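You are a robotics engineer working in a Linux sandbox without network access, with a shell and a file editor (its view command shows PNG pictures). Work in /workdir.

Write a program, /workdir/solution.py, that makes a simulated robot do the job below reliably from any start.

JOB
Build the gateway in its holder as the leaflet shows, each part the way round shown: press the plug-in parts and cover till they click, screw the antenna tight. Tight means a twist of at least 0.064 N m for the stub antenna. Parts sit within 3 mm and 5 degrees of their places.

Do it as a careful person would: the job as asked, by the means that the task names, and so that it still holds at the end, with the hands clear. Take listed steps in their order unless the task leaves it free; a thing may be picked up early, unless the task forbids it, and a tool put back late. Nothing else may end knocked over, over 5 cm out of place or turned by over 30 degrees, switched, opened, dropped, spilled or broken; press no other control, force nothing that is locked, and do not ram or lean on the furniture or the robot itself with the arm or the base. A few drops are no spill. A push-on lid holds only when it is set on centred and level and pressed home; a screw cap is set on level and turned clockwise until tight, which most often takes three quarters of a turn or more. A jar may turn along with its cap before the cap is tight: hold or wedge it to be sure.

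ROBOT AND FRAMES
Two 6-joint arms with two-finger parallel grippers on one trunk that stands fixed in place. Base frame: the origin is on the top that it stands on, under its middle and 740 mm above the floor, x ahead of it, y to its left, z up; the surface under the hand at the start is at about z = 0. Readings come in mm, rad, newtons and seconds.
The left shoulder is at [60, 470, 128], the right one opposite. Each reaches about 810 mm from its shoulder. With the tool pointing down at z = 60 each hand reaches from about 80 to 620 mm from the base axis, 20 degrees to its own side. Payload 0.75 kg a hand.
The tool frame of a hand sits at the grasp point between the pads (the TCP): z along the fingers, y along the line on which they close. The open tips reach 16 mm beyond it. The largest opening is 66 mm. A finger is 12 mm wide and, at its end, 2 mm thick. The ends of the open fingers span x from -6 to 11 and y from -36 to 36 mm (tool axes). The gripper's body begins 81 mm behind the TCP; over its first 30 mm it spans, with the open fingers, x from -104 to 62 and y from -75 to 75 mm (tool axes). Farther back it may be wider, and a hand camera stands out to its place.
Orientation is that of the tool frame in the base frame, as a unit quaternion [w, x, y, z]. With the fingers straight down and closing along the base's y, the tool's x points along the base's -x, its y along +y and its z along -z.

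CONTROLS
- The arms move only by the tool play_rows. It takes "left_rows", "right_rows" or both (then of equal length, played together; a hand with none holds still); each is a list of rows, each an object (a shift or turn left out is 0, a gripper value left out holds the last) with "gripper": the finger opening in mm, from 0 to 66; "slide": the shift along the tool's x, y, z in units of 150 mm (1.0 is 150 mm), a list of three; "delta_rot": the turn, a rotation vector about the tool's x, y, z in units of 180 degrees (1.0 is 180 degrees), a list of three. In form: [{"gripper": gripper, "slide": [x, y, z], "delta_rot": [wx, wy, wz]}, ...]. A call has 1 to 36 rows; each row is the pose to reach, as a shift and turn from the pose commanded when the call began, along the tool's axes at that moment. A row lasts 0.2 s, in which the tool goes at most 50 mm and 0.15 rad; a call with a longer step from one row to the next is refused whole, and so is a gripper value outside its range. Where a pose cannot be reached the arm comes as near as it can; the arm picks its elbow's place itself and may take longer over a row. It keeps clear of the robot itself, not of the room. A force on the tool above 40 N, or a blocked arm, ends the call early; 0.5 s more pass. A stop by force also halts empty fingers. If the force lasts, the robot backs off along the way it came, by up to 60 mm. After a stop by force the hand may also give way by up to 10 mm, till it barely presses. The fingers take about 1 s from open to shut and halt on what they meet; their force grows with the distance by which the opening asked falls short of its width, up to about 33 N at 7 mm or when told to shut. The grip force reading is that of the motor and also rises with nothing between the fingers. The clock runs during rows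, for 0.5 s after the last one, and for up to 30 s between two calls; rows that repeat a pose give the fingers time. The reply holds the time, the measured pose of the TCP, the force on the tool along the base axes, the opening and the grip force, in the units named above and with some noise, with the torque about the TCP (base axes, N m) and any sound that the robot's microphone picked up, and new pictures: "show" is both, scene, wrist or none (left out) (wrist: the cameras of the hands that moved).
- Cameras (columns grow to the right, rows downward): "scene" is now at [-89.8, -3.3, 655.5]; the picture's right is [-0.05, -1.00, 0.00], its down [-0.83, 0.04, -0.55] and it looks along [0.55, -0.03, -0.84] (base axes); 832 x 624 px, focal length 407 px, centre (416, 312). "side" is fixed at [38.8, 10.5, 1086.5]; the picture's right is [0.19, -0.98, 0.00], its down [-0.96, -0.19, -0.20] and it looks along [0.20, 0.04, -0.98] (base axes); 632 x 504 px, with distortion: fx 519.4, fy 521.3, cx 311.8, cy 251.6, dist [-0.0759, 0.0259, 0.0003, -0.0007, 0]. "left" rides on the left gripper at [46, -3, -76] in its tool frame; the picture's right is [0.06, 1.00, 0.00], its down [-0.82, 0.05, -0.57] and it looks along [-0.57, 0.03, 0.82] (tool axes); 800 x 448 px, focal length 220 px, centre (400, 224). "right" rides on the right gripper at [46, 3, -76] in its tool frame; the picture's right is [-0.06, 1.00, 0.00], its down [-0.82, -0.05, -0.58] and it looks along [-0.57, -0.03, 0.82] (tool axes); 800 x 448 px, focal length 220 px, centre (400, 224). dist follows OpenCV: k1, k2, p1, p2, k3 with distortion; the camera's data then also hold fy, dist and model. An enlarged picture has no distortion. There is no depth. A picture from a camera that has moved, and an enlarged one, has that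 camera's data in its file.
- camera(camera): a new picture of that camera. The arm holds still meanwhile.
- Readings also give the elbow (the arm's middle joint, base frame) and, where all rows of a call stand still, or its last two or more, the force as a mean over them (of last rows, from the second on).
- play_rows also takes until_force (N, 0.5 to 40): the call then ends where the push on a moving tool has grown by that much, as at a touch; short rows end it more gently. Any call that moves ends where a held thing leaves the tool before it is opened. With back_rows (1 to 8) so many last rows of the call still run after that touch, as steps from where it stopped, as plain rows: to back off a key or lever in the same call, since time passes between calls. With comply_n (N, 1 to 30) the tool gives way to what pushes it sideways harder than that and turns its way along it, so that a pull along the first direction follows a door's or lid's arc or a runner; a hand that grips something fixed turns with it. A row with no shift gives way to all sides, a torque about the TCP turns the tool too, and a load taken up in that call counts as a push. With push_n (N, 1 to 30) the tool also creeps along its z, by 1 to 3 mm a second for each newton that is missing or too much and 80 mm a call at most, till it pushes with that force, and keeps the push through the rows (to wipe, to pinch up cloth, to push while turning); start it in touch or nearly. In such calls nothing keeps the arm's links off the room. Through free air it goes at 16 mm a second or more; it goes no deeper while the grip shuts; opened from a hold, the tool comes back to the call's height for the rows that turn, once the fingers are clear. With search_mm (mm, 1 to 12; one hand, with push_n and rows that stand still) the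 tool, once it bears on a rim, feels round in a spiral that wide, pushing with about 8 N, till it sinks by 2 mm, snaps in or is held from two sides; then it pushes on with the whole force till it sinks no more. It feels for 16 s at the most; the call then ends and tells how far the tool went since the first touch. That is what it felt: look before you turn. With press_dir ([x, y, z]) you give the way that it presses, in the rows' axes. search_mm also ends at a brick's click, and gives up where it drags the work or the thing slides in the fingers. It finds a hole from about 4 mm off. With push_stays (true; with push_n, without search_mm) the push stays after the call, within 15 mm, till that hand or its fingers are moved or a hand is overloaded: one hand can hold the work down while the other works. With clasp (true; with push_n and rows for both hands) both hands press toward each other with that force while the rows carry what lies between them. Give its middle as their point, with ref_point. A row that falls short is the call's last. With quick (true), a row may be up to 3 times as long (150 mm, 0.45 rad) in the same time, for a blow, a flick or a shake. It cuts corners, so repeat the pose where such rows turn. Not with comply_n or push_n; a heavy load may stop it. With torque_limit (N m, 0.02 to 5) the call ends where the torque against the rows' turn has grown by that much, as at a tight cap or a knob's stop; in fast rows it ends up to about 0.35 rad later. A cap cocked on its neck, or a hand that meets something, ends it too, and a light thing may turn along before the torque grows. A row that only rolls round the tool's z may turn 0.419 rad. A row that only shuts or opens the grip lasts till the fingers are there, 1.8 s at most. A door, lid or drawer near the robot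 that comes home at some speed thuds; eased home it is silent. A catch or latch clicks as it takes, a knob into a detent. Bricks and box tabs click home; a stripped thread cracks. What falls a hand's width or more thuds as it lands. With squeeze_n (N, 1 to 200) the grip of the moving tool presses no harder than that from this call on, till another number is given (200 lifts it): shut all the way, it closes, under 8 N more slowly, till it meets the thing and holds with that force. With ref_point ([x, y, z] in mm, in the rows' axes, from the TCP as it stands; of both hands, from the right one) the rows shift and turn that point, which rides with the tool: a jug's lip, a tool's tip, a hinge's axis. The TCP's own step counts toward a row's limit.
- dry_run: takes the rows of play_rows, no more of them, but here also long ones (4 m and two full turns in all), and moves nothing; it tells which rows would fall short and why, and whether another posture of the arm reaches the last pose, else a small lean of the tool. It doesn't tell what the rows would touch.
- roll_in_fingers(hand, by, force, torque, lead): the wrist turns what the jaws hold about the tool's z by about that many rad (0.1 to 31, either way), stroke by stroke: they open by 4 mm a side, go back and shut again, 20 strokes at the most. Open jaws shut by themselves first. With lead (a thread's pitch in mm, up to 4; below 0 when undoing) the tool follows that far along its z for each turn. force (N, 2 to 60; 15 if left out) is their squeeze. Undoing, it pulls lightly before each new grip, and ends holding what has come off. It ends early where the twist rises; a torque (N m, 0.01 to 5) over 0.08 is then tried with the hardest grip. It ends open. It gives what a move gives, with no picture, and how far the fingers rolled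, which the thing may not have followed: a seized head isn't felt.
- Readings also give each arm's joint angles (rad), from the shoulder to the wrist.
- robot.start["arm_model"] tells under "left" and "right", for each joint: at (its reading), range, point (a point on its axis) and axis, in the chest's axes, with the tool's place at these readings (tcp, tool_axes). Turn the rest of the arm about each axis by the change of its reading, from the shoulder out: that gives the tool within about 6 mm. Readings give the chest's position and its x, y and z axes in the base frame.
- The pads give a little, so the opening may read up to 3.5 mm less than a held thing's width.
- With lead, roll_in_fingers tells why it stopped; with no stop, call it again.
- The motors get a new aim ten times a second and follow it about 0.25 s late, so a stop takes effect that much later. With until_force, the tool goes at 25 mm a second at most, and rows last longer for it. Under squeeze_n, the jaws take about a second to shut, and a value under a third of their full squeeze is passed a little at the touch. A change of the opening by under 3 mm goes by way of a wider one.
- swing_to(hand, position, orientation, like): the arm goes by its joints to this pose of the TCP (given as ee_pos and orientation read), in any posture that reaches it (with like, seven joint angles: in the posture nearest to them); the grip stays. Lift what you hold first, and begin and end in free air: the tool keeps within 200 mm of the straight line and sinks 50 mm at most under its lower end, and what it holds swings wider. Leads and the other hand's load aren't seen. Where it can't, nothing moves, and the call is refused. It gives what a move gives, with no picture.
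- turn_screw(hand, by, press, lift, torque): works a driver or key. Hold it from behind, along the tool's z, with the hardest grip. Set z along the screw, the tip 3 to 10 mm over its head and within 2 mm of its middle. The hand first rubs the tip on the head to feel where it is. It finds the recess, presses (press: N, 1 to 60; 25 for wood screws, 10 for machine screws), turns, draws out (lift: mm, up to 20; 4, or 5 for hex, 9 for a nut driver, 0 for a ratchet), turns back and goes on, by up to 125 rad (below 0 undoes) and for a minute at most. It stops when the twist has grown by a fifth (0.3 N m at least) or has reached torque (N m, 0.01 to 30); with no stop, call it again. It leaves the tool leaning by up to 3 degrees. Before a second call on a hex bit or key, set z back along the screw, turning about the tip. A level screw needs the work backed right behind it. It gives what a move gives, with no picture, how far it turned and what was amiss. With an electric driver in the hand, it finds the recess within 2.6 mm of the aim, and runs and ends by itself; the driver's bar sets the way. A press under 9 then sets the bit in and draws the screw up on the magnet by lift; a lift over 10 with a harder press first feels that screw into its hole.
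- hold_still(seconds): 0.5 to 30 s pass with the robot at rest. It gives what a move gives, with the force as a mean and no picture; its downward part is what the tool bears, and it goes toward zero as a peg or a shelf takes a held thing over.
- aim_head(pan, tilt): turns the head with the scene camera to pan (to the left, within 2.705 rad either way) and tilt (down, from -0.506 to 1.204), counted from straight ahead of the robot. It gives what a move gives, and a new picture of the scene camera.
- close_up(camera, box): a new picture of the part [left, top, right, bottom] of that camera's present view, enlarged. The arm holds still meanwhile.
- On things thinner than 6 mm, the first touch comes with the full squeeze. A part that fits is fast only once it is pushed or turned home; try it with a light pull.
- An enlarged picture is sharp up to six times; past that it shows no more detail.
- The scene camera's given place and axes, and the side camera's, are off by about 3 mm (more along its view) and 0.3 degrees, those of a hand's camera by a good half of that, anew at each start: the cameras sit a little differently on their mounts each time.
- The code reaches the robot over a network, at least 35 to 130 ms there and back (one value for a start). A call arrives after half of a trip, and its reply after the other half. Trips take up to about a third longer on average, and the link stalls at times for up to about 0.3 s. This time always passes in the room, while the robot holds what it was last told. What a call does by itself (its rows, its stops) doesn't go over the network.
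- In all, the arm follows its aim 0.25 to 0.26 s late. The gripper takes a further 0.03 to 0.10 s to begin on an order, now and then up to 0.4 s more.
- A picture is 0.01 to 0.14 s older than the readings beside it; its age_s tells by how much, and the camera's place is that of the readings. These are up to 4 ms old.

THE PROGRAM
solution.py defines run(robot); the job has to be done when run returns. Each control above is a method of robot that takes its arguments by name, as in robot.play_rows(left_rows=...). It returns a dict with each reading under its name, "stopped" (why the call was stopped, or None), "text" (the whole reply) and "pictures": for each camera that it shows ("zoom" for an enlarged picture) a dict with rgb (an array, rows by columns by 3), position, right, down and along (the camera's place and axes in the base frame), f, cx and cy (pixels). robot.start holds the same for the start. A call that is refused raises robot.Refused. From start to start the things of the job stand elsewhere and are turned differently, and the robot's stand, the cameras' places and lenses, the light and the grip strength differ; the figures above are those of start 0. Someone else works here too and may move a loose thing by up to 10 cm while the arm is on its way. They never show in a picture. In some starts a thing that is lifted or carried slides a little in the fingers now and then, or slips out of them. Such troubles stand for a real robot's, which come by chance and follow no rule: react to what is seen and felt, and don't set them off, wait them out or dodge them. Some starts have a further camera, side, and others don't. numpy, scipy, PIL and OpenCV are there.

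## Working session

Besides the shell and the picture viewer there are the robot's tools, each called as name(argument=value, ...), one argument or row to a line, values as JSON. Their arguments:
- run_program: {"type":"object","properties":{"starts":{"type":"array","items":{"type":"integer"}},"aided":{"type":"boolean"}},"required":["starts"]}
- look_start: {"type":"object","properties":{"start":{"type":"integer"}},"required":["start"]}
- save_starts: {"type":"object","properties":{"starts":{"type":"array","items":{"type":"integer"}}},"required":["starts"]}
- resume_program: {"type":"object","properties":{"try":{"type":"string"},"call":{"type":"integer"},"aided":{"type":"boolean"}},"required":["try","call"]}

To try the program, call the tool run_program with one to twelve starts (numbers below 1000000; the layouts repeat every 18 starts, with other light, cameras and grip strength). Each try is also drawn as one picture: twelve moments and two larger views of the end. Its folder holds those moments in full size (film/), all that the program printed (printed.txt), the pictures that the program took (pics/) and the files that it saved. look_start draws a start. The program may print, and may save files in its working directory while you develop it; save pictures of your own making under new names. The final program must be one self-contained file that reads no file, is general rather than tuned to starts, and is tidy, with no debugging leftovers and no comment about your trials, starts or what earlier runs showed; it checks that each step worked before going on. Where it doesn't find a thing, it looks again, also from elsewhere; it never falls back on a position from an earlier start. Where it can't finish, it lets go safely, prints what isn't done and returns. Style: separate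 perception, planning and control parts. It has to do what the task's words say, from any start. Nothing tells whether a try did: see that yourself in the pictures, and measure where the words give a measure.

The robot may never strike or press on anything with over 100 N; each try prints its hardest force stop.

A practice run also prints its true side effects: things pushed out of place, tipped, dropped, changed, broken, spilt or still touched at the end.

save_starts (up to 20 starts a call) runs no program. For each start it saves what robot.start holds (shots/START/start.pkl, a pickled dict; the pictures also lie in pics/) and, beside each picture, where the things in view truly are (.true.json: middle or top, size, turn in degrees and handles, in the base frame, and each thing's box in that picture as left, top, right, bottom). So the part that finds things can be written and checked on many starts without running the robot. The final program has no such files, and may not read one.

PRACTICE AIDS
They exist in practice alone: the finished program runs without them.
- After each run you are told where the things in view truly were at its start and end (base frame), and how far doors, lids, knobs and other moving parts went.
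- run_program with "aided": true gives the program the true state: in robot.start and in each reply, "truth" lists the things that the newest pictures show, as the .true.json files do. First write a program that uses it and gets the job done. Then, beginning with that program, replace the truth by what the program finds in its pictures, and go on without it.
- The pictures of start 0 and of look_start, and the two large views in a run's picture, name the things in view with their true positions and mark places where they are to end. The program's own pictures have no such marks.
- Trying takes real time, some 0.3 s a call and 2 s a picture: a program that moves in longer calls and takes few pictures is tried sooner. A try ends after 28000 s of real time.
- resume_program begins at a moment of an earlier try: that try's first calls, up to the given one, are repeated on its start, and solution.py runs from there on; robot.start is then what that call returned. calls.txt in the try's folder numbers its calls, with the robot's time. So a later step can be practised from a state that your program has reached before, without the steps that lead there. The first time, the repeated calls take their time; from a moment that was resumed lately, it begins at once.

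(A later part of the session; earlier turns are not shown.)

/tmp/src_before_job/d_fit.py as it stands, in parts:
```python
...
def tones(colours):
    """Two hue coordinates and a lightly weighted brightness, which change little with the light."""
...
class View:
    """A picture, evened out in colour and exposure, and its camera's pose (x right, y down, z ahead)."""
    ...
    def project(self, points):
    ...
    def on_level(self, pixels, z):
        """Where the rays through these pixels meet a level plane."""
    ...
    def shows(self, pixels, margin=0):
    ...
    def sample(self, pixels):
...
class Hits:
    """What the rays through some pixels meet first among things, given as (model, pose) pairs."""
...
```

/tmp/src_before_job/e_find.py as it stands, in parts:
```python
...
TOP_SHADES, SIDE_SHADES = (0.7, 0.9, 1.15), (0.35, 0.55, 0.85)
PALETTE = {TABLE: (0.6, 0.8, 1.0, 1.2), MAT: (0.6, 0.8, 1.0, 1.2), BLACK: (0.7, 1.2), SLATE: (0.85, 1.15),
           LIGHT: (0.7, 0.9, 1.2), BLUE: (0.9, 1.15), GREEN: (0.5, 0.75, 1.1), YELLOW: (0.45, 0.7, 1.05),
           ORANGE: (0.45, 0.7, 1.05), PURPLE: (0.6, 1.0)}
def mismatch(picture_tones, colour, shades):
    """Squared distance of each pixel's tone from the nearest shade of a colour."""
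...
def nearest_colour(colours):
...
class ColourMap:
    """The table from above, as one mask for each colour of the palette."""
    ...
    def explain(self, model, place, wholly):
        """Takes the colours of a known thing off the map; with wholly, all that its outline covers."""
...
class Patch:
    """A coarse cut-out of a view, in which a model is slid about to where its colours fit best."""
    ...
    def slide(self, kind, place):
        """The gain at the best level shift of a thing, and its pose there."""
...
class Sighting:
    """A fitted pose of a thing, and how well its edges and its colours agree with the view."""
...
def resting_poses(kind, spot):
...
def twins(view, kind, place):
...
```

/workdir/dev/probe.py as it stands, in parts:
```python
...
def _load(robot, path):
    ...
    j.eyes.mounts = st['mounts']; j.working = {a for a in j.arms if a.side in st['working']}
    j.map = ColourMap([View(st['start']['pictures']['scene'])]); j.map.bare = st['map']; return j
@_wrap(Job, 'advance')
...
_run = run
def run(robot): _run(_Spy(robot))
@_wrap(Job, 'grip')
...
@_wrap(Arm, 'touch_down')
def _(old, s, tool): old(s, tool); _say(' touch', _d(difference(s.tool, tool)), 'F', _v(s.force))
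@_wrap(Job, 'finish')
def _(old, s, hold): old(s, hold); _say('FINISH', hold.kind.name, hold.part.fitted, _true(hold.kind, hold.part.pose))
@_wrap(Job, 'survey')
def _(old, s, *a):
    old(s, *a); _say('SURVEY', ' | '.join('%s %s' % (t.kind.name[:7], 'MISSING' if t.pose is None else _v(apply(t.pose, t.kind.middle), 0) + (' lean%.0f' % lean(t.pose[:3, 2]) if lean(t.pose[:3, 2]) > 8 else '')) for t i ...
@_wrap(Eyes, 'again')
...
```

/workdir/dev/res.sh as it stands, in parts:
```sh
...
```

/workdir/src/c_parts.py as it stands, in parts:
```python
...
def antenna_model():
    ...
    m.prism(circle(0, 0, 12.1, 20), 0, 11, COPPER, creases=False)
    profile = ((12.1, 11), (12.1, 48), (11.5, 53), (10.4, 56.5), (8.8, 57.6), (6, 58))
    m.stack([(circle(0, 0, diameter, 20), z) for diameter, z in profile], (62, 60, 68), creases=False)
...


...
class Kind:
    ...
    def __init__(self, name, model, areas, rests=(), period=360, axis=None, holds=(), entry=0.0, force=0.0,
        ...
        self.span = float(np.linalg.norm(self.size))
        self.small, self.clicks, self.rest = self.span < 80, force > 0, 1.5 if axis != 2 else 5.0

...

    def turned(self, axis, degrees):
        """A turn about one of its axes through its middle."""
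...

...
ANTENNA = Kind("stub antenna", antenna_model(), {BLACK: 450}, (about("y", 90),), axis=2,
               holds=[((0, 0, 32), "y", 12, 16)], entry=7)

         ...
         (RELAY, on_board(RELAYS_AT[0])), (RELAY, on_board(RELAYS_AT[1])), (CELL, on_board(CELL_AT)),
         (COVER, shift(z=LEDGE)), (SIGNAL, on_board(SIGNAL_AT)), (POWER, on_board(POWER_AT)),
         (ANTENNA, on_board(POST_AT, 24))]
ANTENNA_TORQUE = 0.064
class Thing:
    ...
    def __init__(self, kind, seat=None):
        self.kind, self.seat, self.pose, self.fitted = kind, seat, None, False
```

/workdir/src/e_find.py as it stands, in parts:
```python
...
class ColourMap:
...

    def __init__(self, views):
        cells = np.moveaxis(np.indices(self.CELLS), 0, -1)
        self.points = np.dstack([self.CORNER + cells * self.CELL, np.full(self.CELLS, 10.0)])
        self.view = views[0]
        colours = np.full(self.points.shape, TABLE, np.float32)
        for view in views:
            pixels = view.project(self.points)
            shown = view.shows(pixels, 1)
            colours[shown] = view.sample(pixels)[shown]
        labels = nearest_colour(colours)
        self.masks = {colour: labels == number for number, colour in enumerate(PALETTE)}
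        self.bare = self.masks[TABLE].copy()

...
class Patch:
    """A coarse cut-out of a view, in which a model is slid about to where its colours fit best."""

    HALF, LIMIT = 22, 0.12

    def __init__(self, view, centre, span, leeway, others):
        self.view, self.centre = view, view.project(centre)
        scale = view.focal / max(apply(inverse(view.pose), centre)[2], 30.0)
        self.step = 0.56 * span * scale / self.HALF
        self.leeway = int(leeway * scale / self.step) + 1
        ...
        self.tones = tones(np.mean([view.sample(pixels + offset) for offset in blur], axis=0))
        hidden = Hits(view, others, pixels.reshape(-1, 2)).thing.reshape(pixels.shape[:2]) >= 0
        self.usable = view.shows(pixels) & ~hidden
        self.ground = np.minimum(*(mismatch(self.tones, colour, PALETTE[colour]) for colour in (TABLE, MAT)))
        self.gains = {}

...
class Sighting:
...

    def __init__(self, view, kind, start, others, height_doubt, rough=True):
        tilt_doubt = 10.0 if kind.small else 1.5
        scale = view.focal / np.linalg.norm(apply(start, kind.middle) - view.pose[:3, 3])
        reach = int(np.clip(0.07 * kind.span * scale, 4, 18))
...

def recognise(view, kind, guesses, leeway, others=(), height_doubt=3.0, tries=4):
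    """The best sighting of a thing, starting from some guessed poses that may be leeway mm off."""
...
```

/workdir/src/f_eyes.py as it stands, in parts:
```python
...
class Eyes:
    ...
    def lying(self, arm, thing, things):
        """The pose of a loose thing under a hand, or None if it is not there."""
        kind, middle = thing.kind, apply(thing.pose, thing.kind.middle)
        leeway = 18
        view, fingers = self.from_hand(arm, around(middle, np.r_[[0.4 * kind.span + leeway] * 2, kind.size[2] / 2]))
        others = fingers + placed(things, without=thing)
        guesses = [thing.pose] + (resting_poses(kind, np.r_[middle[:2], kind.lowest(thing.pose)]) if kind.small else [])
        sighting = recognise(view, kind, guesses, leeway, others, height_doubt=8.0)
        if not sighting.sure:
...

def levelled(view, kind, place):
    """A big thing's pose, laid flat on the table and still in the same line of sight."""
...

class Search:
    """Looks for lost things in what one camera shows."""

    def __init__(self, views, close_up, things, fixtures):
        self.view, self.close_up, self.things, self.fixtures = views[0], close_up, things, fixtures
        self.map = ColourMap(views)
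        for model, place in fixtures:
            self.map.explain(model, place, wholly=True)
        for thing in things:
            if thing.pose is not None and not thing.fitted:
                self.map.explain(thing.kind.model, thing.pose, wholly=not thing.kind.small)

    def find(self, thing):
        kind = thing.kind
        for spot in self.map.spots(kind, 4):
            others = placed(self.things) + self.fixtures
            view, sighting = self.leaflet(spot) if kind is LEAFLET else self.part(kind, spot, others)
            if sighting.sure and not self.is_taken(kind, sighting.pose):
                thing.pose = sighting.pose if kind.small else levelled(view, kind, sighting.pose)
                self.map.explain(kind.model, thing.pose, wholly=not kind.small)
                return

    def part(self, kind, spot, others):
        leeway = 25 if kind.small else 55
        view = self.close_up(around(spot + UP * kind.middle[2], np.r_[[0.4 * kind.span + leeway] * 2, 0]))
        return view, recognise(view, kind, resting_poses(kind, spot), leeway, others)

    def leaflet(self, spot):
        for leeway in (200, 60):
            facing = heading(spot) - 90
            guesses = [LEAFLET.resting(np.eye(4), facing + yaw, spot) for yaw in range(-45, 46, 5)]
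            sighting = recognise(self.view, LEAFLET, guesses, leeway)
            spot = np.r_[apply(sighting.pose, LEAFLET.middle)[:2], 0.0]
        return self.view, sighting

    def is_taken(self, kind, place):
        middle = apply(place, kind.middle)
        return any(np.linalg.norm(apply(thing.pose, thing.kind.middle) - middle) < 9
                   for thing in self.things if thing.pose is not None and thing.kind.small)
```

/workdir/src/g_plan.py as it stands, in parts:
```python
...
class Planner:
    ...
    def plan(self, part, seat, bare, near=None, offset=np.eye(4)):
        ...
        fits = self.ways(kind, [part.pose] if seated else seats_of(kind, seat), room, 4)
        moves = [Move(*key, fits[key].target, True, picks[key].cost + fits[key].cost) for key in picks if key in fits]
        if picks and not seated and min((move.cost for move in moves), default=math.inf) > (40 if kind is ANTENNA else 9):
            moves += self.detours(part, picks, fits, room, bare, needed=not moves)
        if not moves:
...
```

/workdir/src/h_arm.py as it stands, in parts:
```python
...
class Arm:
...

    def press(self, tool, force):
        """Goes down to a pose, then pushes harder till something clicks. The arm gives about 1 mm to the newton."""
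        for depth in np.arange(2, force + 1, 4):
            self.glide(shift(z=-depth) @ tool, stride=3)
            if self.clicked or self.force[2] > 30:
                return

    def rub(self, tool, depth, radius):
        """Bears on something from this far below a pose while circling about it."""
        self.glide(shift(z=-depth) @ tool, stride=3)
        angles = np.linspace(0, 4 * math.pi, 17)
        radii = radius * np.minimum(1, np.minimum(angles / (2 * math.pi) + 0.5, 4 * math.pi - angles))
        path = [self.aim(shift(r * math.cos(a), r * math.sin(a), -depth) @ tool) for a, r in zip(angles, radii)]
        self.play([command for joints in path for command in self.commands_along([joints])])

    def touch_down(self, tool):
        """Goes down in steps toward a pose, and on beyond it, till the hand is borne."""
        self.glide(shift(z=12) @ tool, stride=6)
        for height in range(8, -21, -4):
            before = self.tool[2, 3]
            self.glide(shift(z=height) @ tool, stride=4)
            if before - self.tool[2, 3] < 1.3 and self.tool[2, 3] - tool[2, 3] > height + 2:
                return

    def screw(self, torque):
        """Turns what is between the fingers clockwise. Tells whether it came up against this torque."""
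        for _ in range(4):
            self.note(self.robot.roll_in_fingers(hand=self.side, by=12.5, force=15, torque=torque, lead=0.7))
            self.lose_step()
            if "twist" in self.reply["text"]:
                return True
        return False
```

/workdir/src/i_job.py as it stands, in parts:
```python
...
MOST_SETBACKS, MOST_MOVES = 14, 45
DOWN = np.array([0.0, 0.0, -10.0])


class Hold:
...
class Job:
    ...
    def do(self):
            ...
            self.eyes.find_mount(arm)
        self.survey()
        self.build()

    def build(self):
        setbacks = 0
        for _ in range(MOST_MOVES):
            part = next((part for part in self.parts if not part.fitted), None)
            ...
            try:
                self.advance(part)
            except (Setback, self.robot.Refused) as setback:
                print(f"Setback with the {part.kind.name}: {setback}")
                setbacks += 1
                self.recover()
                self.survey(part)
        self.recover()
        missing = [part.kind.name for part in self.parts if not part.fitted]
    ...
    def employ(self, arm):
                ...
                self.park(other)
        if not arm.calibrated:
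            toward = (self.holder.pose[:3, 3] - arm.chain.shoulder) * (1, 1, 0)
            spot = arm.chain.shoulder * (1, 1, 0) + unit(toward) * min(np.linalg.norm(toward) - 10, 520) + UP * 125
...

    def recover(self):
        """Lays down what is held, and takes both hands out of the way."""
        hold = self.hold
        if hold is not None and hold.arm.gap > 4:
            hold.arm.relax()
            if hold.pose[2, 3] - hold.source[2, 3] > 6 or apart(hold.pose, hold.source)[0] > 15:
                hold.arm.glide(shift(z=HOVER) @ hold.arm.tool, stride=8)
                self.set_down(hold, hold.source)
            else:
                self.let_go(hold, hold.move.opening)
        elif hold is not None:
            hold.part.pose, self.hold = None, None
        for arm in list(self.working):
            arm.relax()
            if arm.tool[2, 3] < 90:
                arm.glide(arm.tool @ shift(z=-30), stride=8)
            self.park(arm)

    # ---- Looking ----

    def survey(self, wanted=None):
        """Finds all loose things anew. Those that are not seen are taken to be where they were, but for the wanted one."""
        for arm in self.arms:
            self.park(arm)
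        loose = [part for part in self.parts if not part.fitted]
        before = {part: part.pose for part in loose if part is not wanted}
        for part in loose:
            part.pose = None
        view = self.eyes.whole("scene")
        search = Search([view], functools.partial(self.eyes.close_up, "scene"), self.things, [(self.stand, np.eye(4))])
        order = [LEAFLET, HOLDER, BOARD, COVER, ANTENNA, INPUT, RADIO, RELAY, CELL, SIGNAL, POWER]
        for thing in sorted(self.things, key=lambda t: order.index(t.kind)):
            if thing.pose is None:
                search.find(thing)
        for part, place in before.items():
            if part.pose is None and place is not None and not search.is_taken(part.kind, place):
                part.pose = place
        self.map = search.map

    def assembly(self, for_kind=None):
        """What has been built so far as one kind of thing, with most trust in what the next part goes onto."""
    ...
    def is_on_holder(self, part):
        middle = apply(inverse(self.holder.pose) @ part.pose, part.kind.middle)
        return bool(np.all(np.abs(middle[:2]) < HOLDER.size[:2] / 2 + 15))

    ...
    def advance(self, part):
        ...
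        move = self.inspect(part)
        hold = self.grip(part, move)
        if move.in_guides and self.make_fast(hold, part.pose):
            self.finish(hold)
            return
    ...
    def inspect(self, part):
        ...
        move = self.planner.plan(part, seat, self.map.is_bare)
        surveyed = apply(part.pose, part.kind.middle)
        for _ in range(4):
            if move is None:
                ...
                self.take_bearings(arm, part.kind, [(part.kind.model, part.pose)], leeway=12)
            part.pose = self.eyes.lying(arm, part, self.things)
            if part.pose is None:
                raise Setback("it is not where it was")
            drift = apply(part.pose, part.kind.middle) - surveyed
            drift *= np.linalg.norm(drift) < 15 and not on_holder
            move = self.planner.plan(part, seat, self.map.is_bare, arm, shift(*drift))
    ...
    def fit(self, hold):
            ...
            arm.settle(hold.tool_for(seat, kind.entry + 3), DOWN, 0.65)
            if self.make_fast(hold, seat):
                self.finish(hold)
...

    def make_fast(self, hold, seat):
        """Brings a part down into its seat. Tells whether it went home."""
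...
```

View /workdir/view/a.png

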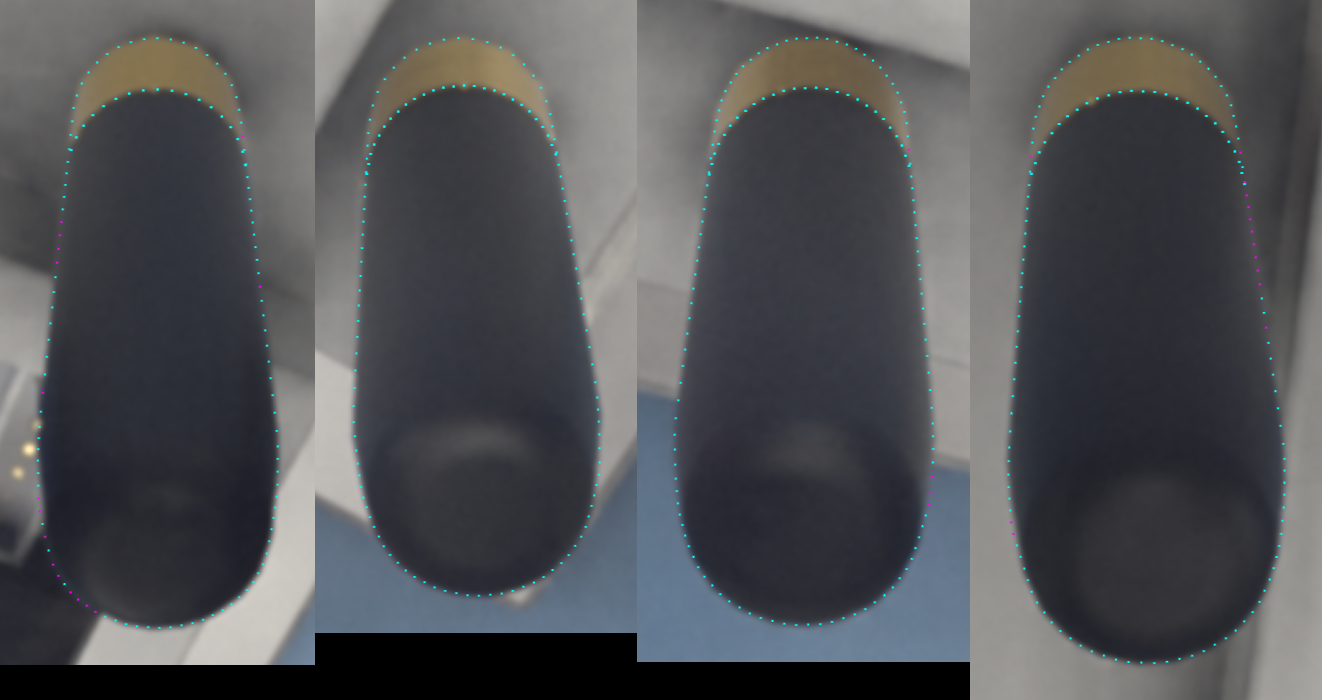

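```bash
cd /workdir; python3 - <<'EOF'
def sub(p,*pairs):
    s=open(p).read()
    for a,b in pairs:
        assert s.count(a)==1,(p,s.count(a),a[:70])
        s=s.replace(a,b)
    open(p,'w').write(s)
def between(p,a,b,new):
    s=open(p).read(); i=s.index(a); j=s.index(b,i) if b else len(s); open(p,'w').write(s[:i]+new+s[j:])

sub('src/c_parts.py',
 ("((12.1, 11), (12.1, 48), (11.5, 53), (10.4, 56.5), (8.8, 57.6), (6, 58))","((12.2, 11), (12.2, 50), (11.6, 54), (10.6, 56.5), (9, 57.6), (6, 58))"),
 ("(COVER, shift(z=LEDGE))","(COVER, shift(z=LEDGE + 0.9))"),
 ("on_board(POST_AT, 24)","on_board(POST_AT, 23.5)"),
 ('"y", 12, 16)], entry=7)','"y", 12, 16)], entry=9.5)'),
 ("self.small, self.clicks, self.rest = self.span < 80, force > 0, 1.5 if axis != 2 else 5.0","self.small, self.clicks = self.span < 80, force > 0"),
 ('''    def turned(self, axis''','''    @functools.cached_property
    def skin(self):
        return self.model.skin(self.span / 16)

    def turned(self, axis'''),
 ('''        self.kind, self.seat, self.pose, self.fitted = kind, seat, None, False
''','''        self.kind, self.seat, self.pose, self.fitted = kind, seat, None, False
        self.lost_at, self.not_at = None, []

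    @property
    def middle(self):
        return apply(self.pose, self.kind.middle)

    def lose(self):
        self.lost_at, self.pose = self.lost_at if self.pose is None else self.middle, None
'''))

# ---- finding ----
sub('src/e_find.py',
 ('''    def __init__(self, views):
        cells''','''    def __init__(self, view, radius=math.inf):
        cells'''),
 ('''        self.view = views[0]
        colours = np.full(self.points.shape, TABLE, np.float32)
        for view in views:
            pixels = view.project(self.points)
            shown = view.shows(pixels, 1)
            colours[shown] = view.sample(pixels)[shown]
        labels = nearest_colour(colours)
''','''        self.view, pixels = view, view.project(self.points)
        shown = view.shows(pixels, 1) & (np.linalg.norm(self.points - view.pose[:3, 3], axis=-1) < radius)
        labels = np.where(shown, nearest_colour(view.sample(pixels)), -1)
'''),
 ('''    """A coarse cut-out of a view, in which a model is slid about to where its colours fit best."""
''','''    """A coarse cut-out of a view, in which a model is slid about to where its colours fit best.

    Other things hide the model where they are nearer than its centre by the margin; elsewhere they are its ground.
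    """
'''),
 ('''span, leeway, others):
        self.view, self.centre = view, view.project(centre)
        scale = view.focal / max(apply(inverse(view.pose), centre)[2], 30.0)
''','''span, leeway, others, margin=0.0):
        self.view, self.centre = view, view.project(centre)
        depth = max(apply(inverse(view.pose), centre)[2], 30.0)
        scale = view.focal / depth
'''),
 ('''        hidden = Hits(view, others, pixels.reshape(-1, 2)).thing.reshape(pixels.shape[:2]) >= 0
        self.usable = view.shows(pixels) & ~hidden
        self.ground = np.minimum(*(mismatch(self.tones, colour, PALETTE[colour]) for colour in (TABLE, MAT)))
''','''        hits = Hits(view, others, pixels.reshape(-1, 2))
        self.usable = view.shows(pixels) & (hits.depth.reshape(pixels.shape[:2]) > depth - margin)
        self.ground = np.minimum(*(mismatch(self.tones, colour, PALETTE[colour]) for colour in (TABLE, MAT)))
        behind = np.nan_to_num(hits.colour).reshape(self.tones.shape)
        for step in itertools.product((-1, 0, 1), repeat=2):
            colours = np.roll(behind, step, (0, 1))
            alike = np.min([np.sum((self.tones - tones(colours * shade)) ** 2, axis=-1) for shade in TOP_SHADES], axis=0)
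            self.ground = np.where(colours.any(axis=-1), np.minimum(self.ground, alike), self.ground)
'''),
 ('''others, height_doubt, rough=True):
        tilt_doubt = 10.0 if kind.small else 1.5
''','''others, height_doubt, rough=True, may_lean=False):
        tilt_doubt = 10.0 if kind.small or may_lean else 1.5
'''))
between('src/e_find.py','def recognise(',None,'''def brought_forward(view, kind, place, supports):
    """The pose on the same line of sight at which a thing is clear of the supports, and rests on them."""
    points = apply(inverse(view.pose) @ place, kind.skin)
    sunk = float(np.max(points[:, 2] - Hits(view, supports, view.pixels(points)).depth, initial=0.0))
    middle = apply(place, kind.middle)
    return shift(*((view.pose[:3, 3] - middle) * sunk / max(apply(inverse(view.pose), middle)[2], 30.0))) @ place


def leanings(kind, place):
    """Poses in which a thing is tipped from this one to all sides."""
    middle = apply(place, kind.middle)
    return [shift(*middle) @ about("z", yaw) @ about("x", tilt) @ about("z", -yaw) @ shift(*-middle) @ place
            for yaw in range(0, 360, 45) for tilt in ((20, 40) if kind.small else (12, 26))]


def recognise(view, kind, guesses, leeway, others=(), supports=(), height_doubt=3.0):
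    """The best sighting of a thing, starting from some guessed poses that may be leeway mm off.

    supports are those of the other things on which it may have come to lie.
    """
    patch = Patch(view, apply(guesses[0], kind.middle), kind.span, leeway, others, 70.0 if supports else 0.0)

    def best_from(places, may_lean=False):
        starts, sightings = [], []
        for _, place in sorted((patch.slide(kind, place) for place in places), key=lambda entry: -entry[0]):
            if len(starts) < 4 and all(apart(place, start)[1] > (10 if may_lean else 20) for start in starts):
                starts.append(place)
        for start in starts:
            sightings.append(Sighting(view, kind, start, others, height_doubt, may_lean=may_lean))
            raised = brought_forward(view, kind, start, supports)
            if raised[2, 3] > start[2, 3] + 3:
                sightings.append(Sighting(view, kind, raised, others, height_doubt, may_lean=True))
        return max(sightings, key=rank)

    def rank(sighting):
        return sighting.merit * (1.0 if sighting.pose[2, 2] > -0.5 else 0.85)

    best = best_from(guesses)
    if best.edges < 0.7 and best.fill > 0.05 and supports:
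        best = max(best, best_from(leanings(kind, best.pose), may_lean=True), key=rank)
    if kind.small and len(guesses) > 1:
        best = max([best] + [Sighting(view, kind, twin, others, height_doubt, rough=False)
                             for twin in twins(view, kind, best.pose)], key=rank)
    return best


''')

sub('src/f_eyes.py',
 ('''        kind, middle = thing.kind, apply(thing.pose, thing.kind.middle)
        leeway = 18
''','''        kind, middle, leeway = thing.kind, thing.middle, 18
'''),
 ("sighting = recognise(view, kind, guesses, leeway, others, height_doubt=8.0)","sighting = recognise(view, kind, guesses, leeway, others, supports_near(middle, kind, things, thing), 8.0)"),
 ('''def levelled(''','''def supports_near(spot, kind, things, without=None):
    """The known things on which a thing seen at a spot may be lying."""
    near = [thing for thing in things if thing.pose is not None and thing.kind is not LEAFLET and thing is not without
            and np.linalg.norm((thing.middle - spot)[:2]) < (thing.kind.span + kind.span) / 2 + 30]
    return placed(thing for thing in near if thing.fitted or not (thing.kind.small and kind.small))


def levelled('''))
between('src/f_eyes.py','class Search:',None,'''class Search:
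    """Looks for lost things in what one camera shows."""

    def __init__(self, view, close_up, things, fixtures, radius=math.inf):
        self.view, self.close_up, self.things, self.fixtures = view, close_up, things, fixtures
        self.map = ColourMap(view, radius)
        for model, place in fixtures:
            self.map.explain(model, place, wholly=True)
        for thing in things:
            if thing.pose is not None:
                self.map.explain(thing.kind.model, thing.pose, wholly=thing.kind is LEAFLET)

    def find(self, thing):
        kind = thing.kind
        spots = [(spot, 25 if kind.small else 55) for spot in self.map.spots(kind, 4)]
        if thing.lost_at is not None:
            below = self.view.on_level(self.view.project(np.r_[thing.lost_at[:2], min(thing.lost_at[2], 45)]), 3.0)
            if self.view.shows(self.view.project(below), 10):
                spots.insert(min(len(spots), 1), (below, 55))
        for spot, leeway in spots:
            view, sighting = self.leaflet(spot) if kind is LEAFLET else self.part(kind, spot, leeway)
            middle = apply(sighting.pose, kind.middle)
            if sighting.sure and not self.is_taken(kind, sighting.pose) and not self.is_ruled_out(thing, middle):
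                flat = not kind.small and lean(sighting.pose[:3, 2]) < 4 and kind.lowest(sighting.pose) < 12
                thing.pose = levelled(view, kind, sighting.pose) if flat or kind is LEAFLET else sighting.pose
                self.map.explain(kind.model, thing.pose, wholly=kind is LEAFLET)
                return

    def part(self, kind, spot, leeway):
        view = self.close_up(around(spot + UP * kind.middle[2], np.r_[[0.4 * kind.span + leeway] * 2, 0]))
        others = placed(self.things) + self.fixtures
        return view, recognise(view, kind, resting_poses(kind, spot), leeway, others, supports_near(spot, kind, self.things))

    def leaflet(self, spot):
        for leeway in (200, 60):
            facing = heading(spot) - 90
            guesses = [LEAFLET.resting(np.eye(4), facing + yaw, spot) for yaw in range(-45, 46, 5)]
            sighting = recognise(self.view, LEAFLET, guesses, leeway)
            spot = np.r_[apply(sighting.pose, LEAFLET.middle)[:2], 0.0]
        return self.view, sighting

    def is_taken(self, kind, place):
        """Whether a known thing of the same sort is already there."""
        return any(np.linalg.norm(thing.middle - apply(place, kind.middle)) < 9
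                   for thing in self.things if thing.pose is not None and thing.kind.small and kind.small)

    @staticmethod
    def is_ruled_out(thing, middle):
        """Whether a hand's camera has twice failed to find the thing there."""
        return sum(np.linalg.norm(middle - place) < 8 for place in thing.not_at) > 1


''')

between('src/h_arm.py','    def press(self',None,'''    def press(self, tool, force):
        """Pushes harder and harder toward a pose till something clicks. The arm gives about 1 mm to the newton."""
        for depth in np.arange(6, force + 1, 4):
            if not self.clicked and self.force[2] < 30:
                self.glide(shift(z=-depth) @ tool, stride=3)

    def rub(self, tool, radius):
        """Circles about a pose that lies a little below what the hand bears on."""
        self.glide(tool, stride=3)
        angles = np.linspace(0, 4 * math.pi, 17)
        radii = radius * np.minimum(1, np.minimum(angles / (2 * math.pi) + 0.5, 4 * math.pi - angles))
        path = [self.aim(shift(r * math.cos(a), r * math.sin(a)) @ tool) for a, r in zip(angles, radii)]
        self.play([command for joints in path for command in self.commands_along([joints])])

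    def touch_down(self, tool, start=12):
        """Goes down in steps toward a pose, and on beyond it, till the hand is borne."""
        self.glide(shift(z=start) @ tool, stride=5)
        for height in np.arange(start - 4, -21, -4):
            before = self.tool[2, 3]
            self.glide(shift(z=height) @ tool, stride=4)
            if before - self.tool[2, 3] < 1.3 and self.tool[2, 3] - tool[2, 3] > height + 2:
                return

    def roll(self, angle, gap=None, **options):
        """Turns the wrist's last joint alone to an angle."""
        step = np.r_[np.zeros(5), angle - self.goal[5]]
        self.goal = self.goal + step
        self.play([self.command + step], gap, **options)

    def twist(self, angle):
        """Turns on to an angle in short steps, and gives the mean torque that the wrist reports about its axis."""
        torques = []
        for step in np.linspace(self.goal[5], angle, 7)[1:]:
            self.roll(step)
            torques.append(-np.dot(self.reply[self.side + "_torque"], self.tool[:3, 2]))
        return float(np.mean(torques))

    def screw(self, opening, torque):
        """Turns what stands between the open fingers clockwise till it bears this torque. Tells whether it does.

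        Each stroke runs the thread down with a light squeeze and ends with a firm one, under which the pads slip
        well before the thread can strip. The wrist's own friction is measured with open fingers.
        """
        self.roll(-2.6, quick=True)
        self.roll(-2.4)
        friction = self.twist(-1.8)
        try:
            for _ in range(8):
                self.play([self.command], 0, squeeze_n=11)
                self.roll(2.0)
                self.play([self.command] * 3, 0, squeeze_n=24)
                borne = self.twist(2.6) - friction
                self.set_gap(opening)
                if borne > torque:
                    return True
                self.roll(-2.4, quick=True)
            return False
        finally:
            self.play([self.command], opening, squeeze_n=200)


''')

p='src/i_job.py'
between(p,'    def recover(self):','    def assembly(','''    def recover(self):
        """Lays down what is held, and takes both hands out of the way."""
        for _ in range(3):
            try:
                if self.hold is not None:
                    self.put_back(self.hold)
                for arm in list(self.working):
                    arm.relax()
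                    if arm.tool[2, 3] < 90:
                        arm.glide(arm.tool @ shift(z=-30), stride=8)
                    self.park(arm)
                return
            except (Setback, self.robot.Refused) as setback:
                print(f"Setback while clearing the hands: {setback}")

    def put_back(self, hold):
        hold.arm.relax()
        if hold.arm.gap < 4:
            hold.part.pose, self.hold = hold.pose, None
            hold.part.lose()
        elif apart(hold.pose, hold.source)[0] < 7:
            self.let_go(hold, hold.move.opening)
        else:
            hold.arm.glide(shift(z=max(0.0, 75 - hold.kind.lowest(hold.pose))) @ hold.arm.tool, stride=8)
            self.set_down(hold, hold.source)

    # ---- Looking ----

    def survey(self, wanted=None):
        """Finds all loose things anew. What the scene camera does not show is looked for with the hands' cameras."""
        before = {part: part.pose for part in self.parts if not part.fitted and part is not wanted}
        for part in self.parts:
            if not part.fitted:
                part.lose()
        for arm in self.arms:
            self.park(arm)
        search = Search(self.eyes.whole("scene"), functools.partial(self.eyes.close_up, "scene"), self.things,
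                        [(self.stand, np.eye(4))])
        for thing in self.missing():
            search.find(thing)
        for part, place in before.items():
            if part.pose is None and place is not None and not search.is_taken(part.kind, place):
                part.pose = place
        self.map = search.map
        self.sweep()

    def missing(self):
        return sorted((thing for thing in self.things if thing.pose is None), key=lambda t: BY_SIZE.index(t.kind))

    def sweep(self):
        """Looks down on one stretch of the table after another while a part or the holder is missing."""
        spots = [np.array([x, y, 0.0]) for x in (150, 370) for y in (-330, -110, 110, 330)]
        while spots and (wanted := [thing for thing in self.missing() if thing.kind is not LEAFLET]):
            last = wanted[0].lost_at
            spot = spots.pop(0 if last is None else int(np.argmin([np.linalg.norm(spot - last) for spot in spots])))
            arm = min(self.arms, key=lambda arm: np.linalg.norm(spot - arm.chain.shoulder))
            outward = (spot - arm.chain.shoulder) * (1, 1, 0)
            self.employ(arm)
            self.go(arm, shift(*(spot + UP * 150 + unit(outward) * 40)) @ about("z", heading(outward)) @ about("y", 190), 66)
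            view, fingers = self.eyes.from_hand(arm)
            search = Search(view, lambda points: self.eyes.from_hand(arm, points)[0], self.things,
                            [(self.stand, np.eye(4))] + fingers, radius=380)
            for thing in wanted:
                search.find(thing)

''')
sub(p,("DOWN = np.array([0.0, 0.0, -10.0])\n","DOWN = np.array([0.0, 0.0, -10.0])\nBY_SIZE = [LEAFLET, HOLDER, BOARD, COVER, ANTENNA, INPUT, RADIO, RELAY, CELL, SIGNAL, POWER]\n"),
 ("        if not arm.calibrated:\n","        if not arm.calibrated and self.holder.pose is not None:\n"),
 ('''        self.survey()
        self.build()

    def build(self):
        setbacks = 0
''','''        self.build()

    def build(self):
        setbacks, surveyed = 0, self.map is not None
'''),
 ('''            try:
                self.advance(part)
''','''            try:
                if not surveyed:
                    self.survey(part)
                surveyed = True
                self.advance(part)
'''),
 ('''                setbacks += 1
                self.recover()
                self.survey(part)
''','''                setbacks, surveyed = setbacks + 1, False
                self.recover()
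'''),
 ('''        hold = self.grip(part, move)
        if move.in_guides and self.make_fast(hold, part.pose):
''','''        if move.in_guides and part.kind is ANTENNA:
            self.tighten(part, move)
            return
        hold = self.grip(part, move)
        if move.in_guides and self.seat(hold, part.pose):
'''),
 ('''        surveyed = apply(part.pose, part.kind.middle)
''','''        surveyed = part.middle
'''),
 ('''            part.pose = self.eyes.lying(arm, part, self.things)
            if part.pose is None:
                raise Setback("it is not where it was")
            drift = apply(part.pose, part.kind.middle) - surveyed
''','''            seen = self.eyes.lying(arm, part, self.things)
            if seen is None:
                part.not_at.append(part.middle)
                raise Setback("it is not where it was")
            part.pose, part.not_at = seen, []
            drift = part.middle - surveyed
'''),
 ("if self.make_fast(hold, seat):","if self.seat(hold, seat):"),
 ('''        middle = apply(inverse(self.holder.pose) @ part.pose, part.kind.middle)
''','''        middle = apply(inverse(self.holder.pose), part.middle)
'''))
between(p,'    def make_fast(self','def run(robot)','''    def seat(self, hold, place):
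        """Brings a part down from above a place to the level of its seat. Tells whether it went home."""
        arm, kind = hold.arm, hold.kind
        level = (self.holder.pose @ hold.part.seat)[2, 3]
        tool = hold.tool_for(place, level - place[2, 3])
        if kind is ANTENNA:
            arm.touch_down(tool, start=7)
            return hold.pose[2, 3] - level < 6
        arm.glide(shift(z=-2) @ tool, stride=3)
        if not arm.clicked and hold.pose[2, 3] - level > 1.5:
            arm.rub(shift(z=hold.pose[2, 3] - level - 4) @ tool, 2.0)
        if not kind.clicks:
            arm.glide(shift(z=-2) @ tool, stride=3)
            return hold.pose[2, 3] - level < 3
        arm.press(tool, kind.force if hold.pose[2, 3] - level < 4 else 10)
        return arm.clicked

    def finish(self, hold):
        """Lets a part go. The antenna is then still to be tightened."""
        self.let_go(hold, hold.move.release)
        if hold.kind is not ANTENNA:
            self.check(hold.arm, hold.part)

    def tighten(self, part, move):
        """Screws the antenna, which stands on its post, tight."""
        arm = move.arm
        seat = self.holder.pose @ part.seat @ about("z", heading(part.pose[:3, 0]) - heading(self.holder.pose[:3, 0]))
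        grasp, opening = shift(z=1) @ seat @ move.grip.tool, move.grip.width + 12
        arm.settle(shift(z=30) @ grasp, DOWN, 2.0, move.opening)
        self.take_bearings(arm, ANTENNA, [(ANTENNA.model, part.pose)])
        arm.settle(grasp, DOWN, 0.8)
        arm.set_gap(opening)
        tight = arm.screw(opening, 1.15 * ANTENNA_TORQUE)
        arm.glide(shift(z=LOOK_BACK[True]) @ arm.tool, stride=8)
        if not tight:
            raise Setback("it does not get tight")
        self.check(arm, part)

    def check(self, arm, part):
        """Counts a part as fitted if the camera of the hand that has just let it go shows it in its seat."""
        kind = part.kind
        seat = min(seats_of(kind, self.holder.pose @ part.seat), key=lambda place: apart(place, part.pose)[1])
        self.take_bearings(arm, kind, [(kind.model, seat)], leeway=6)
        fit = self.eyes.again(arm, kind, seat, [(self.assembly().model, self.holder.pose)])
        if fit.score < 0.35:
            raise Setback("it is not seen in its place")
        aside, above, angle = offset_from(kind, seat, fit.pose)
        part.fitted = max(aside, abs(above)) < (4.0 if kind.small else 2.5) and angle < (10 if kind.small else 2.2)
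        part.pose = seat if part.fitted else fit.pose


''')
sub('src/g_plan.py',
 ('''        moves = [Move(*key, fits[key].target, True, picks[key].cost + fits[key].cost) for key in picks if key in fits]
''','''        moves = [Move(*key, fits[key].target, True, picks[key].cost + fits[key].cost) for key in picks
                 if key in fits and (key[1].axial or not (seated and kind is ANTENNA))]
'''))
sub('dev/probe.py',
 ("@_wrap(Job, 'finish')\ndef _(old, s, hold): old(s, hold); _say('FINISH', hold.kind.name, hold.part.fitted, _true(hold.kind, hold.part.pose))",
  "@_wrap(Job, 'check')\ndef _(old, s, arm, part): old(s, arm, part); _say('CHECK', part.kind.name, part.fitted, _true(part.kind, part.pose))\n@_wrap(Arm, 'twist')\ndef _(old, s, a): r = old(s, a); _say(' twist %.3f' % r, 'F', _v(s.force), 'squeeze', s.reply[s.side + '_finger_force'], 'gap', s.gap); return r"),
 ("def _(old, s, tool): old(s, tool); _say(' touch'","def _(old, s, tool, **k): old(s, tool, **k); _say(' touch'"),
 ("ColourMap([View(st['start']['pictures']['scene'])])","ColourMap(View(st['start']['pictures']['scene']))"),
 ("for t in s.things if not t.fitted))","for t in s.things[2:] if not t.fitted))"))
EOF
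dev/res.sh 026 269
```

```text
built
```

resume_program(
  try="026_start0",
  call=269,
  aided=true,
)

```text
start 0: the program ran to its end; ended at 763 s after 254 calls; force stops 0; side effects: none; picture: runs/030_start0/film.png
truly, at the start (base frame, mm): main board middle [116.0, 268.0, 16.0], turned -177.0 degrees; radio module middle [247.0, -271.0, 13.0], turned 177.0 degrees; input module middle [424.0, -56.0, 7.0], turned -85.0 degrees; relay middle [458.0, -233.0, 8.0], turned 176.0 degrees; relay middle [411.0, 48.0, 8.0], turned 66.0 degrees; backup cell middle [413.0, 101.0, 7.0], turned 47.0 degrees; gateway cover middle [366.0, 261.0, 19.0], turned 9.0 degrees; signal terminal middle [449.0, -4.0, 13.0], turned -156.0 degrees; power terminal middle [150.0, -278.0, 13.0], turned 110.0 degrees; stub antenna middle [371.0, -360.0, 35.0], turned -92.0 degrees; gateway housing middle [279.0, 0.0, 16.0], turned -90.0 degrees; gateway leaflet middle [613.0, 55.0, 133.0], turned -96.0 degrees; kitting mat middle [299.0, -282.0, 8.0], turned -92.0 degrees
truly, at the end (base frame, mm): main board middle [281.0, 1.0, 33.0], turned -90.0 degrees; radio module middle [277.0, 48.0, 27.0], turned -90.0 degrees; input module middle [277.0, -46.0, 27.0], turned -90.0 degrees; relay middle [309.0, -28.0, 28.0], turned 90.0 degrees; relay middle [310.0, 8.0, 28.0], turned -90.0 degrees; backup cell middle [310.0, 45.0, 27.0], turned -90.0 degrees; gateway cover middle [280.0, 0.0, 35.0], turned -90.0 degrees; signal terminal middle [250.0, 41.0, 33.0], turned -91.0 degrees; power terminal middle [249.0, -29.0, 33.0], turned -90.0 degrees; stub antenna middle [312.0, -61.0, 70.0], turned -170.0 degrees; kitting mat middle [299.0, -282.0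, 8.0], turned -93.0 degrees
 -0.2] doubt [0.26 0.19]
610.3  settle x1 [-0.6 -0.2 0.2][-0.0 0.0 0.1]
619.8  twist 0.072 F [0.5 1.3 0.4] squeeze 0.0 gap 24.0
632.1  twist 0.100 F [-1.1 -1.1 0.2] squeeze 21.0 gap 11.4
Setback with the stub antenna: row 1 steps farther than a row can; nothing moved
641.0 SURVEY stub an [303 -64 81]
641.0 STATE 434
641.0 plan stub antenna [304 -64 52] right w12 open28 tilt0 seat cost 0.0 1.2s
649.6  fixed o022 0.58 n188 [-1.0 1.4 0.7][-0.6 -0.8 0.2] doubt [0.40 0.33]
649.6  lying o023 [6.4 -3.0 -18.1] turn 166 lean 0.9 low 33.8
649.6 plan stub antenna [309 -66 34] right w12 open28 tilt0 seat cost 1.2 0.3s
654.1  settle x1 [-0.4 1.1 0.3][-0.2 -0.1 -0.1]
654.1  fixed o024 0.70 n151 [1.0 -0.7 -0.8][0.6 1.1 -0.2] doubt [0.35 0.26]
656.5  settle x1 [-0.0 0.5 -0.0][-0.1 -0.1 0.2]
665.5  twist 0.065 F [-3.4 -5.2 -1.7] squeeze 0.0 gap 24.0
677.8  twist 0.105 F [0.5 -0.9 -0.2] squeeze 20.4 gap 11.4
Setback with the stub antenna: row 1 steps farther than a row can; nothing moved
688.5 SURVEY stub an [303 -64 81]
688.5 STATE 468
688.5 plan stub antenna [304 -64 52] right w12 open28 tilt0 seat cost 0.0 1.2s
696.8  fixed o025 0.74 n267 [0.5 -0.2 -1.2][0.3 0.1 -0.1] doubt [0.34 0.27]
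696.8  lying o026 [8.7 -3.0 -11.9] turn 172 lean 0.3 low 40.1
696.8 plan stub antenna [311 -66 40] right w12 open28 tilt0 seat cost 0.7 0.3s
701.0  settle x1 [1.2 -0.4 0.6][0.1 0.2 -0.0]
701.0  fixed o027 0.86 n249 [-0.5 -0.5 0.3][0.2 -0.3 0.0] doubt [0.23 0.21]
704.8  settle x2 [-0.3 0.3 -1.2][-0.0 0.4 0.3]
Setback with the stub antenna: row 1 steps farther than a row can; nothing moved
714.6 SURVEY stub an [303 -64 81]
714.6 STATE 483
714.6 plan stub antenna [304 -64 52] right w12 open28 tilt0 seat cost 0.0 1.2s
723.0  fixed o028 0.59 n185 [-0.7 0.8 1.5][-1.0 -0.3 0.3] doubt [0.40 0.33]
723.0  lying o029 [6.7 -3.0 -17.6] turn 4 lean 0.8 low 34.3
723.0 plan stub antenna [309 -66 34] right w12 open28 tilt0 seat cost 0.4 0.3s
727.1  settle x1 [-0.7 -0.5 -0.4][0.1 -0.2 -0.2]
727.1  fixed o030 0.74 n274 [0.4 -0.3 -0.3][0.7 -0.0 -0.3] doubt [0.24 0.19]
729.6  settle x1 [-0.1 0.0 0.2][-0.1 0.0 -0.0]
738.7  twist 0.050 F [-1.8 -2.6 -0.3] squeeze 0.0 gap 24.3
751.2  twist 0.135 F [-2.9 -3.6 0.8] squeeze 20.5 gap 11.4
756.4  fixed o031 0.62 n188 [0.1 0.9 -1.5][-0.8 0.6 0.1] doubt [0.55 0.57]
756.4  again o032 0.79 [0.4 -0.4 -0.3][1.1 -0.2 -0.6] TRUE-est [-0.3 0.9 0.8] yaw -170.0 tilt 0 foot 41.0
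756.4 CHECK stub antenna True TRUE-est [0.0 0.0 0.5] yaw -170.0 tilt 0 foot 41.0
The gateway is built.
```

```bash
cd /workdir; ls; wc -l src/*.py dev/*.py dev/*.sh; ls runs | tail -5
```

```text
__pycache__
dev
pics
runs
shots
solution.py
src
start0
view
    82 src/a_geometry.py
    92 src/b_model.py
   289 src/c_parts.py
   224 src/d_fit.py
   209 src/e_find.py
   162 src/f_eyes.py
   300 src/g_plan.py
   218 src/h_arm.py
   344 src/i_job.py
    17 dev/a1.py
    15 dev/a2.py
     3 dev/a3.py
    33 dev/dl.py
    20 dev/e1.py
    39 dev/e2.py
    29 dev/e3.py
    41 dev/e4.py
    26 dev/e5.py
    10 dev/e6.py
   107 dev/explib.py
    26 dev/f1.py
    10 dev/f2.py
    13 dev/f3.py
     9 dev/f4.py
    19 dev/f5.py
    18 dev/f6.py
     9 dev/f7.py
    31 dev/f8.py
    22 dev/g1.py
    29 dev/lib.py
    29 dev/p1.py
    15 dev/plot.py
   185 dev/pm.py
   114 dev/probe.py
     2 dev/r.py
    30 dev/rp.py
    15 dev/sheet.py
     4 dev/t1.py
    14 dev/t10.py
    18 dev/t11.py
    17 dev/t12.py
    13 dev/t13.py
    11 dev/t2.py
    25 dev/t3.py
    64 dev/t4.py
    31 dev/t5.py
    28 dev/t6.py
    13 dev/t7.py
    29 dev/t8.py
    14 dev/t9.py
    18 dev/x1.py
     7 dev/x2.py
    20 dev/x3.py
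    33 dev/x4.py
    14 dev/x5.py
    14 dev/x6.py
    21 dev/x7.py
     2 dev/mk.sh
     3 dev/res.sh
  3249 total
026_start0
027_start0
028_start0
029_start0
030_start0
```

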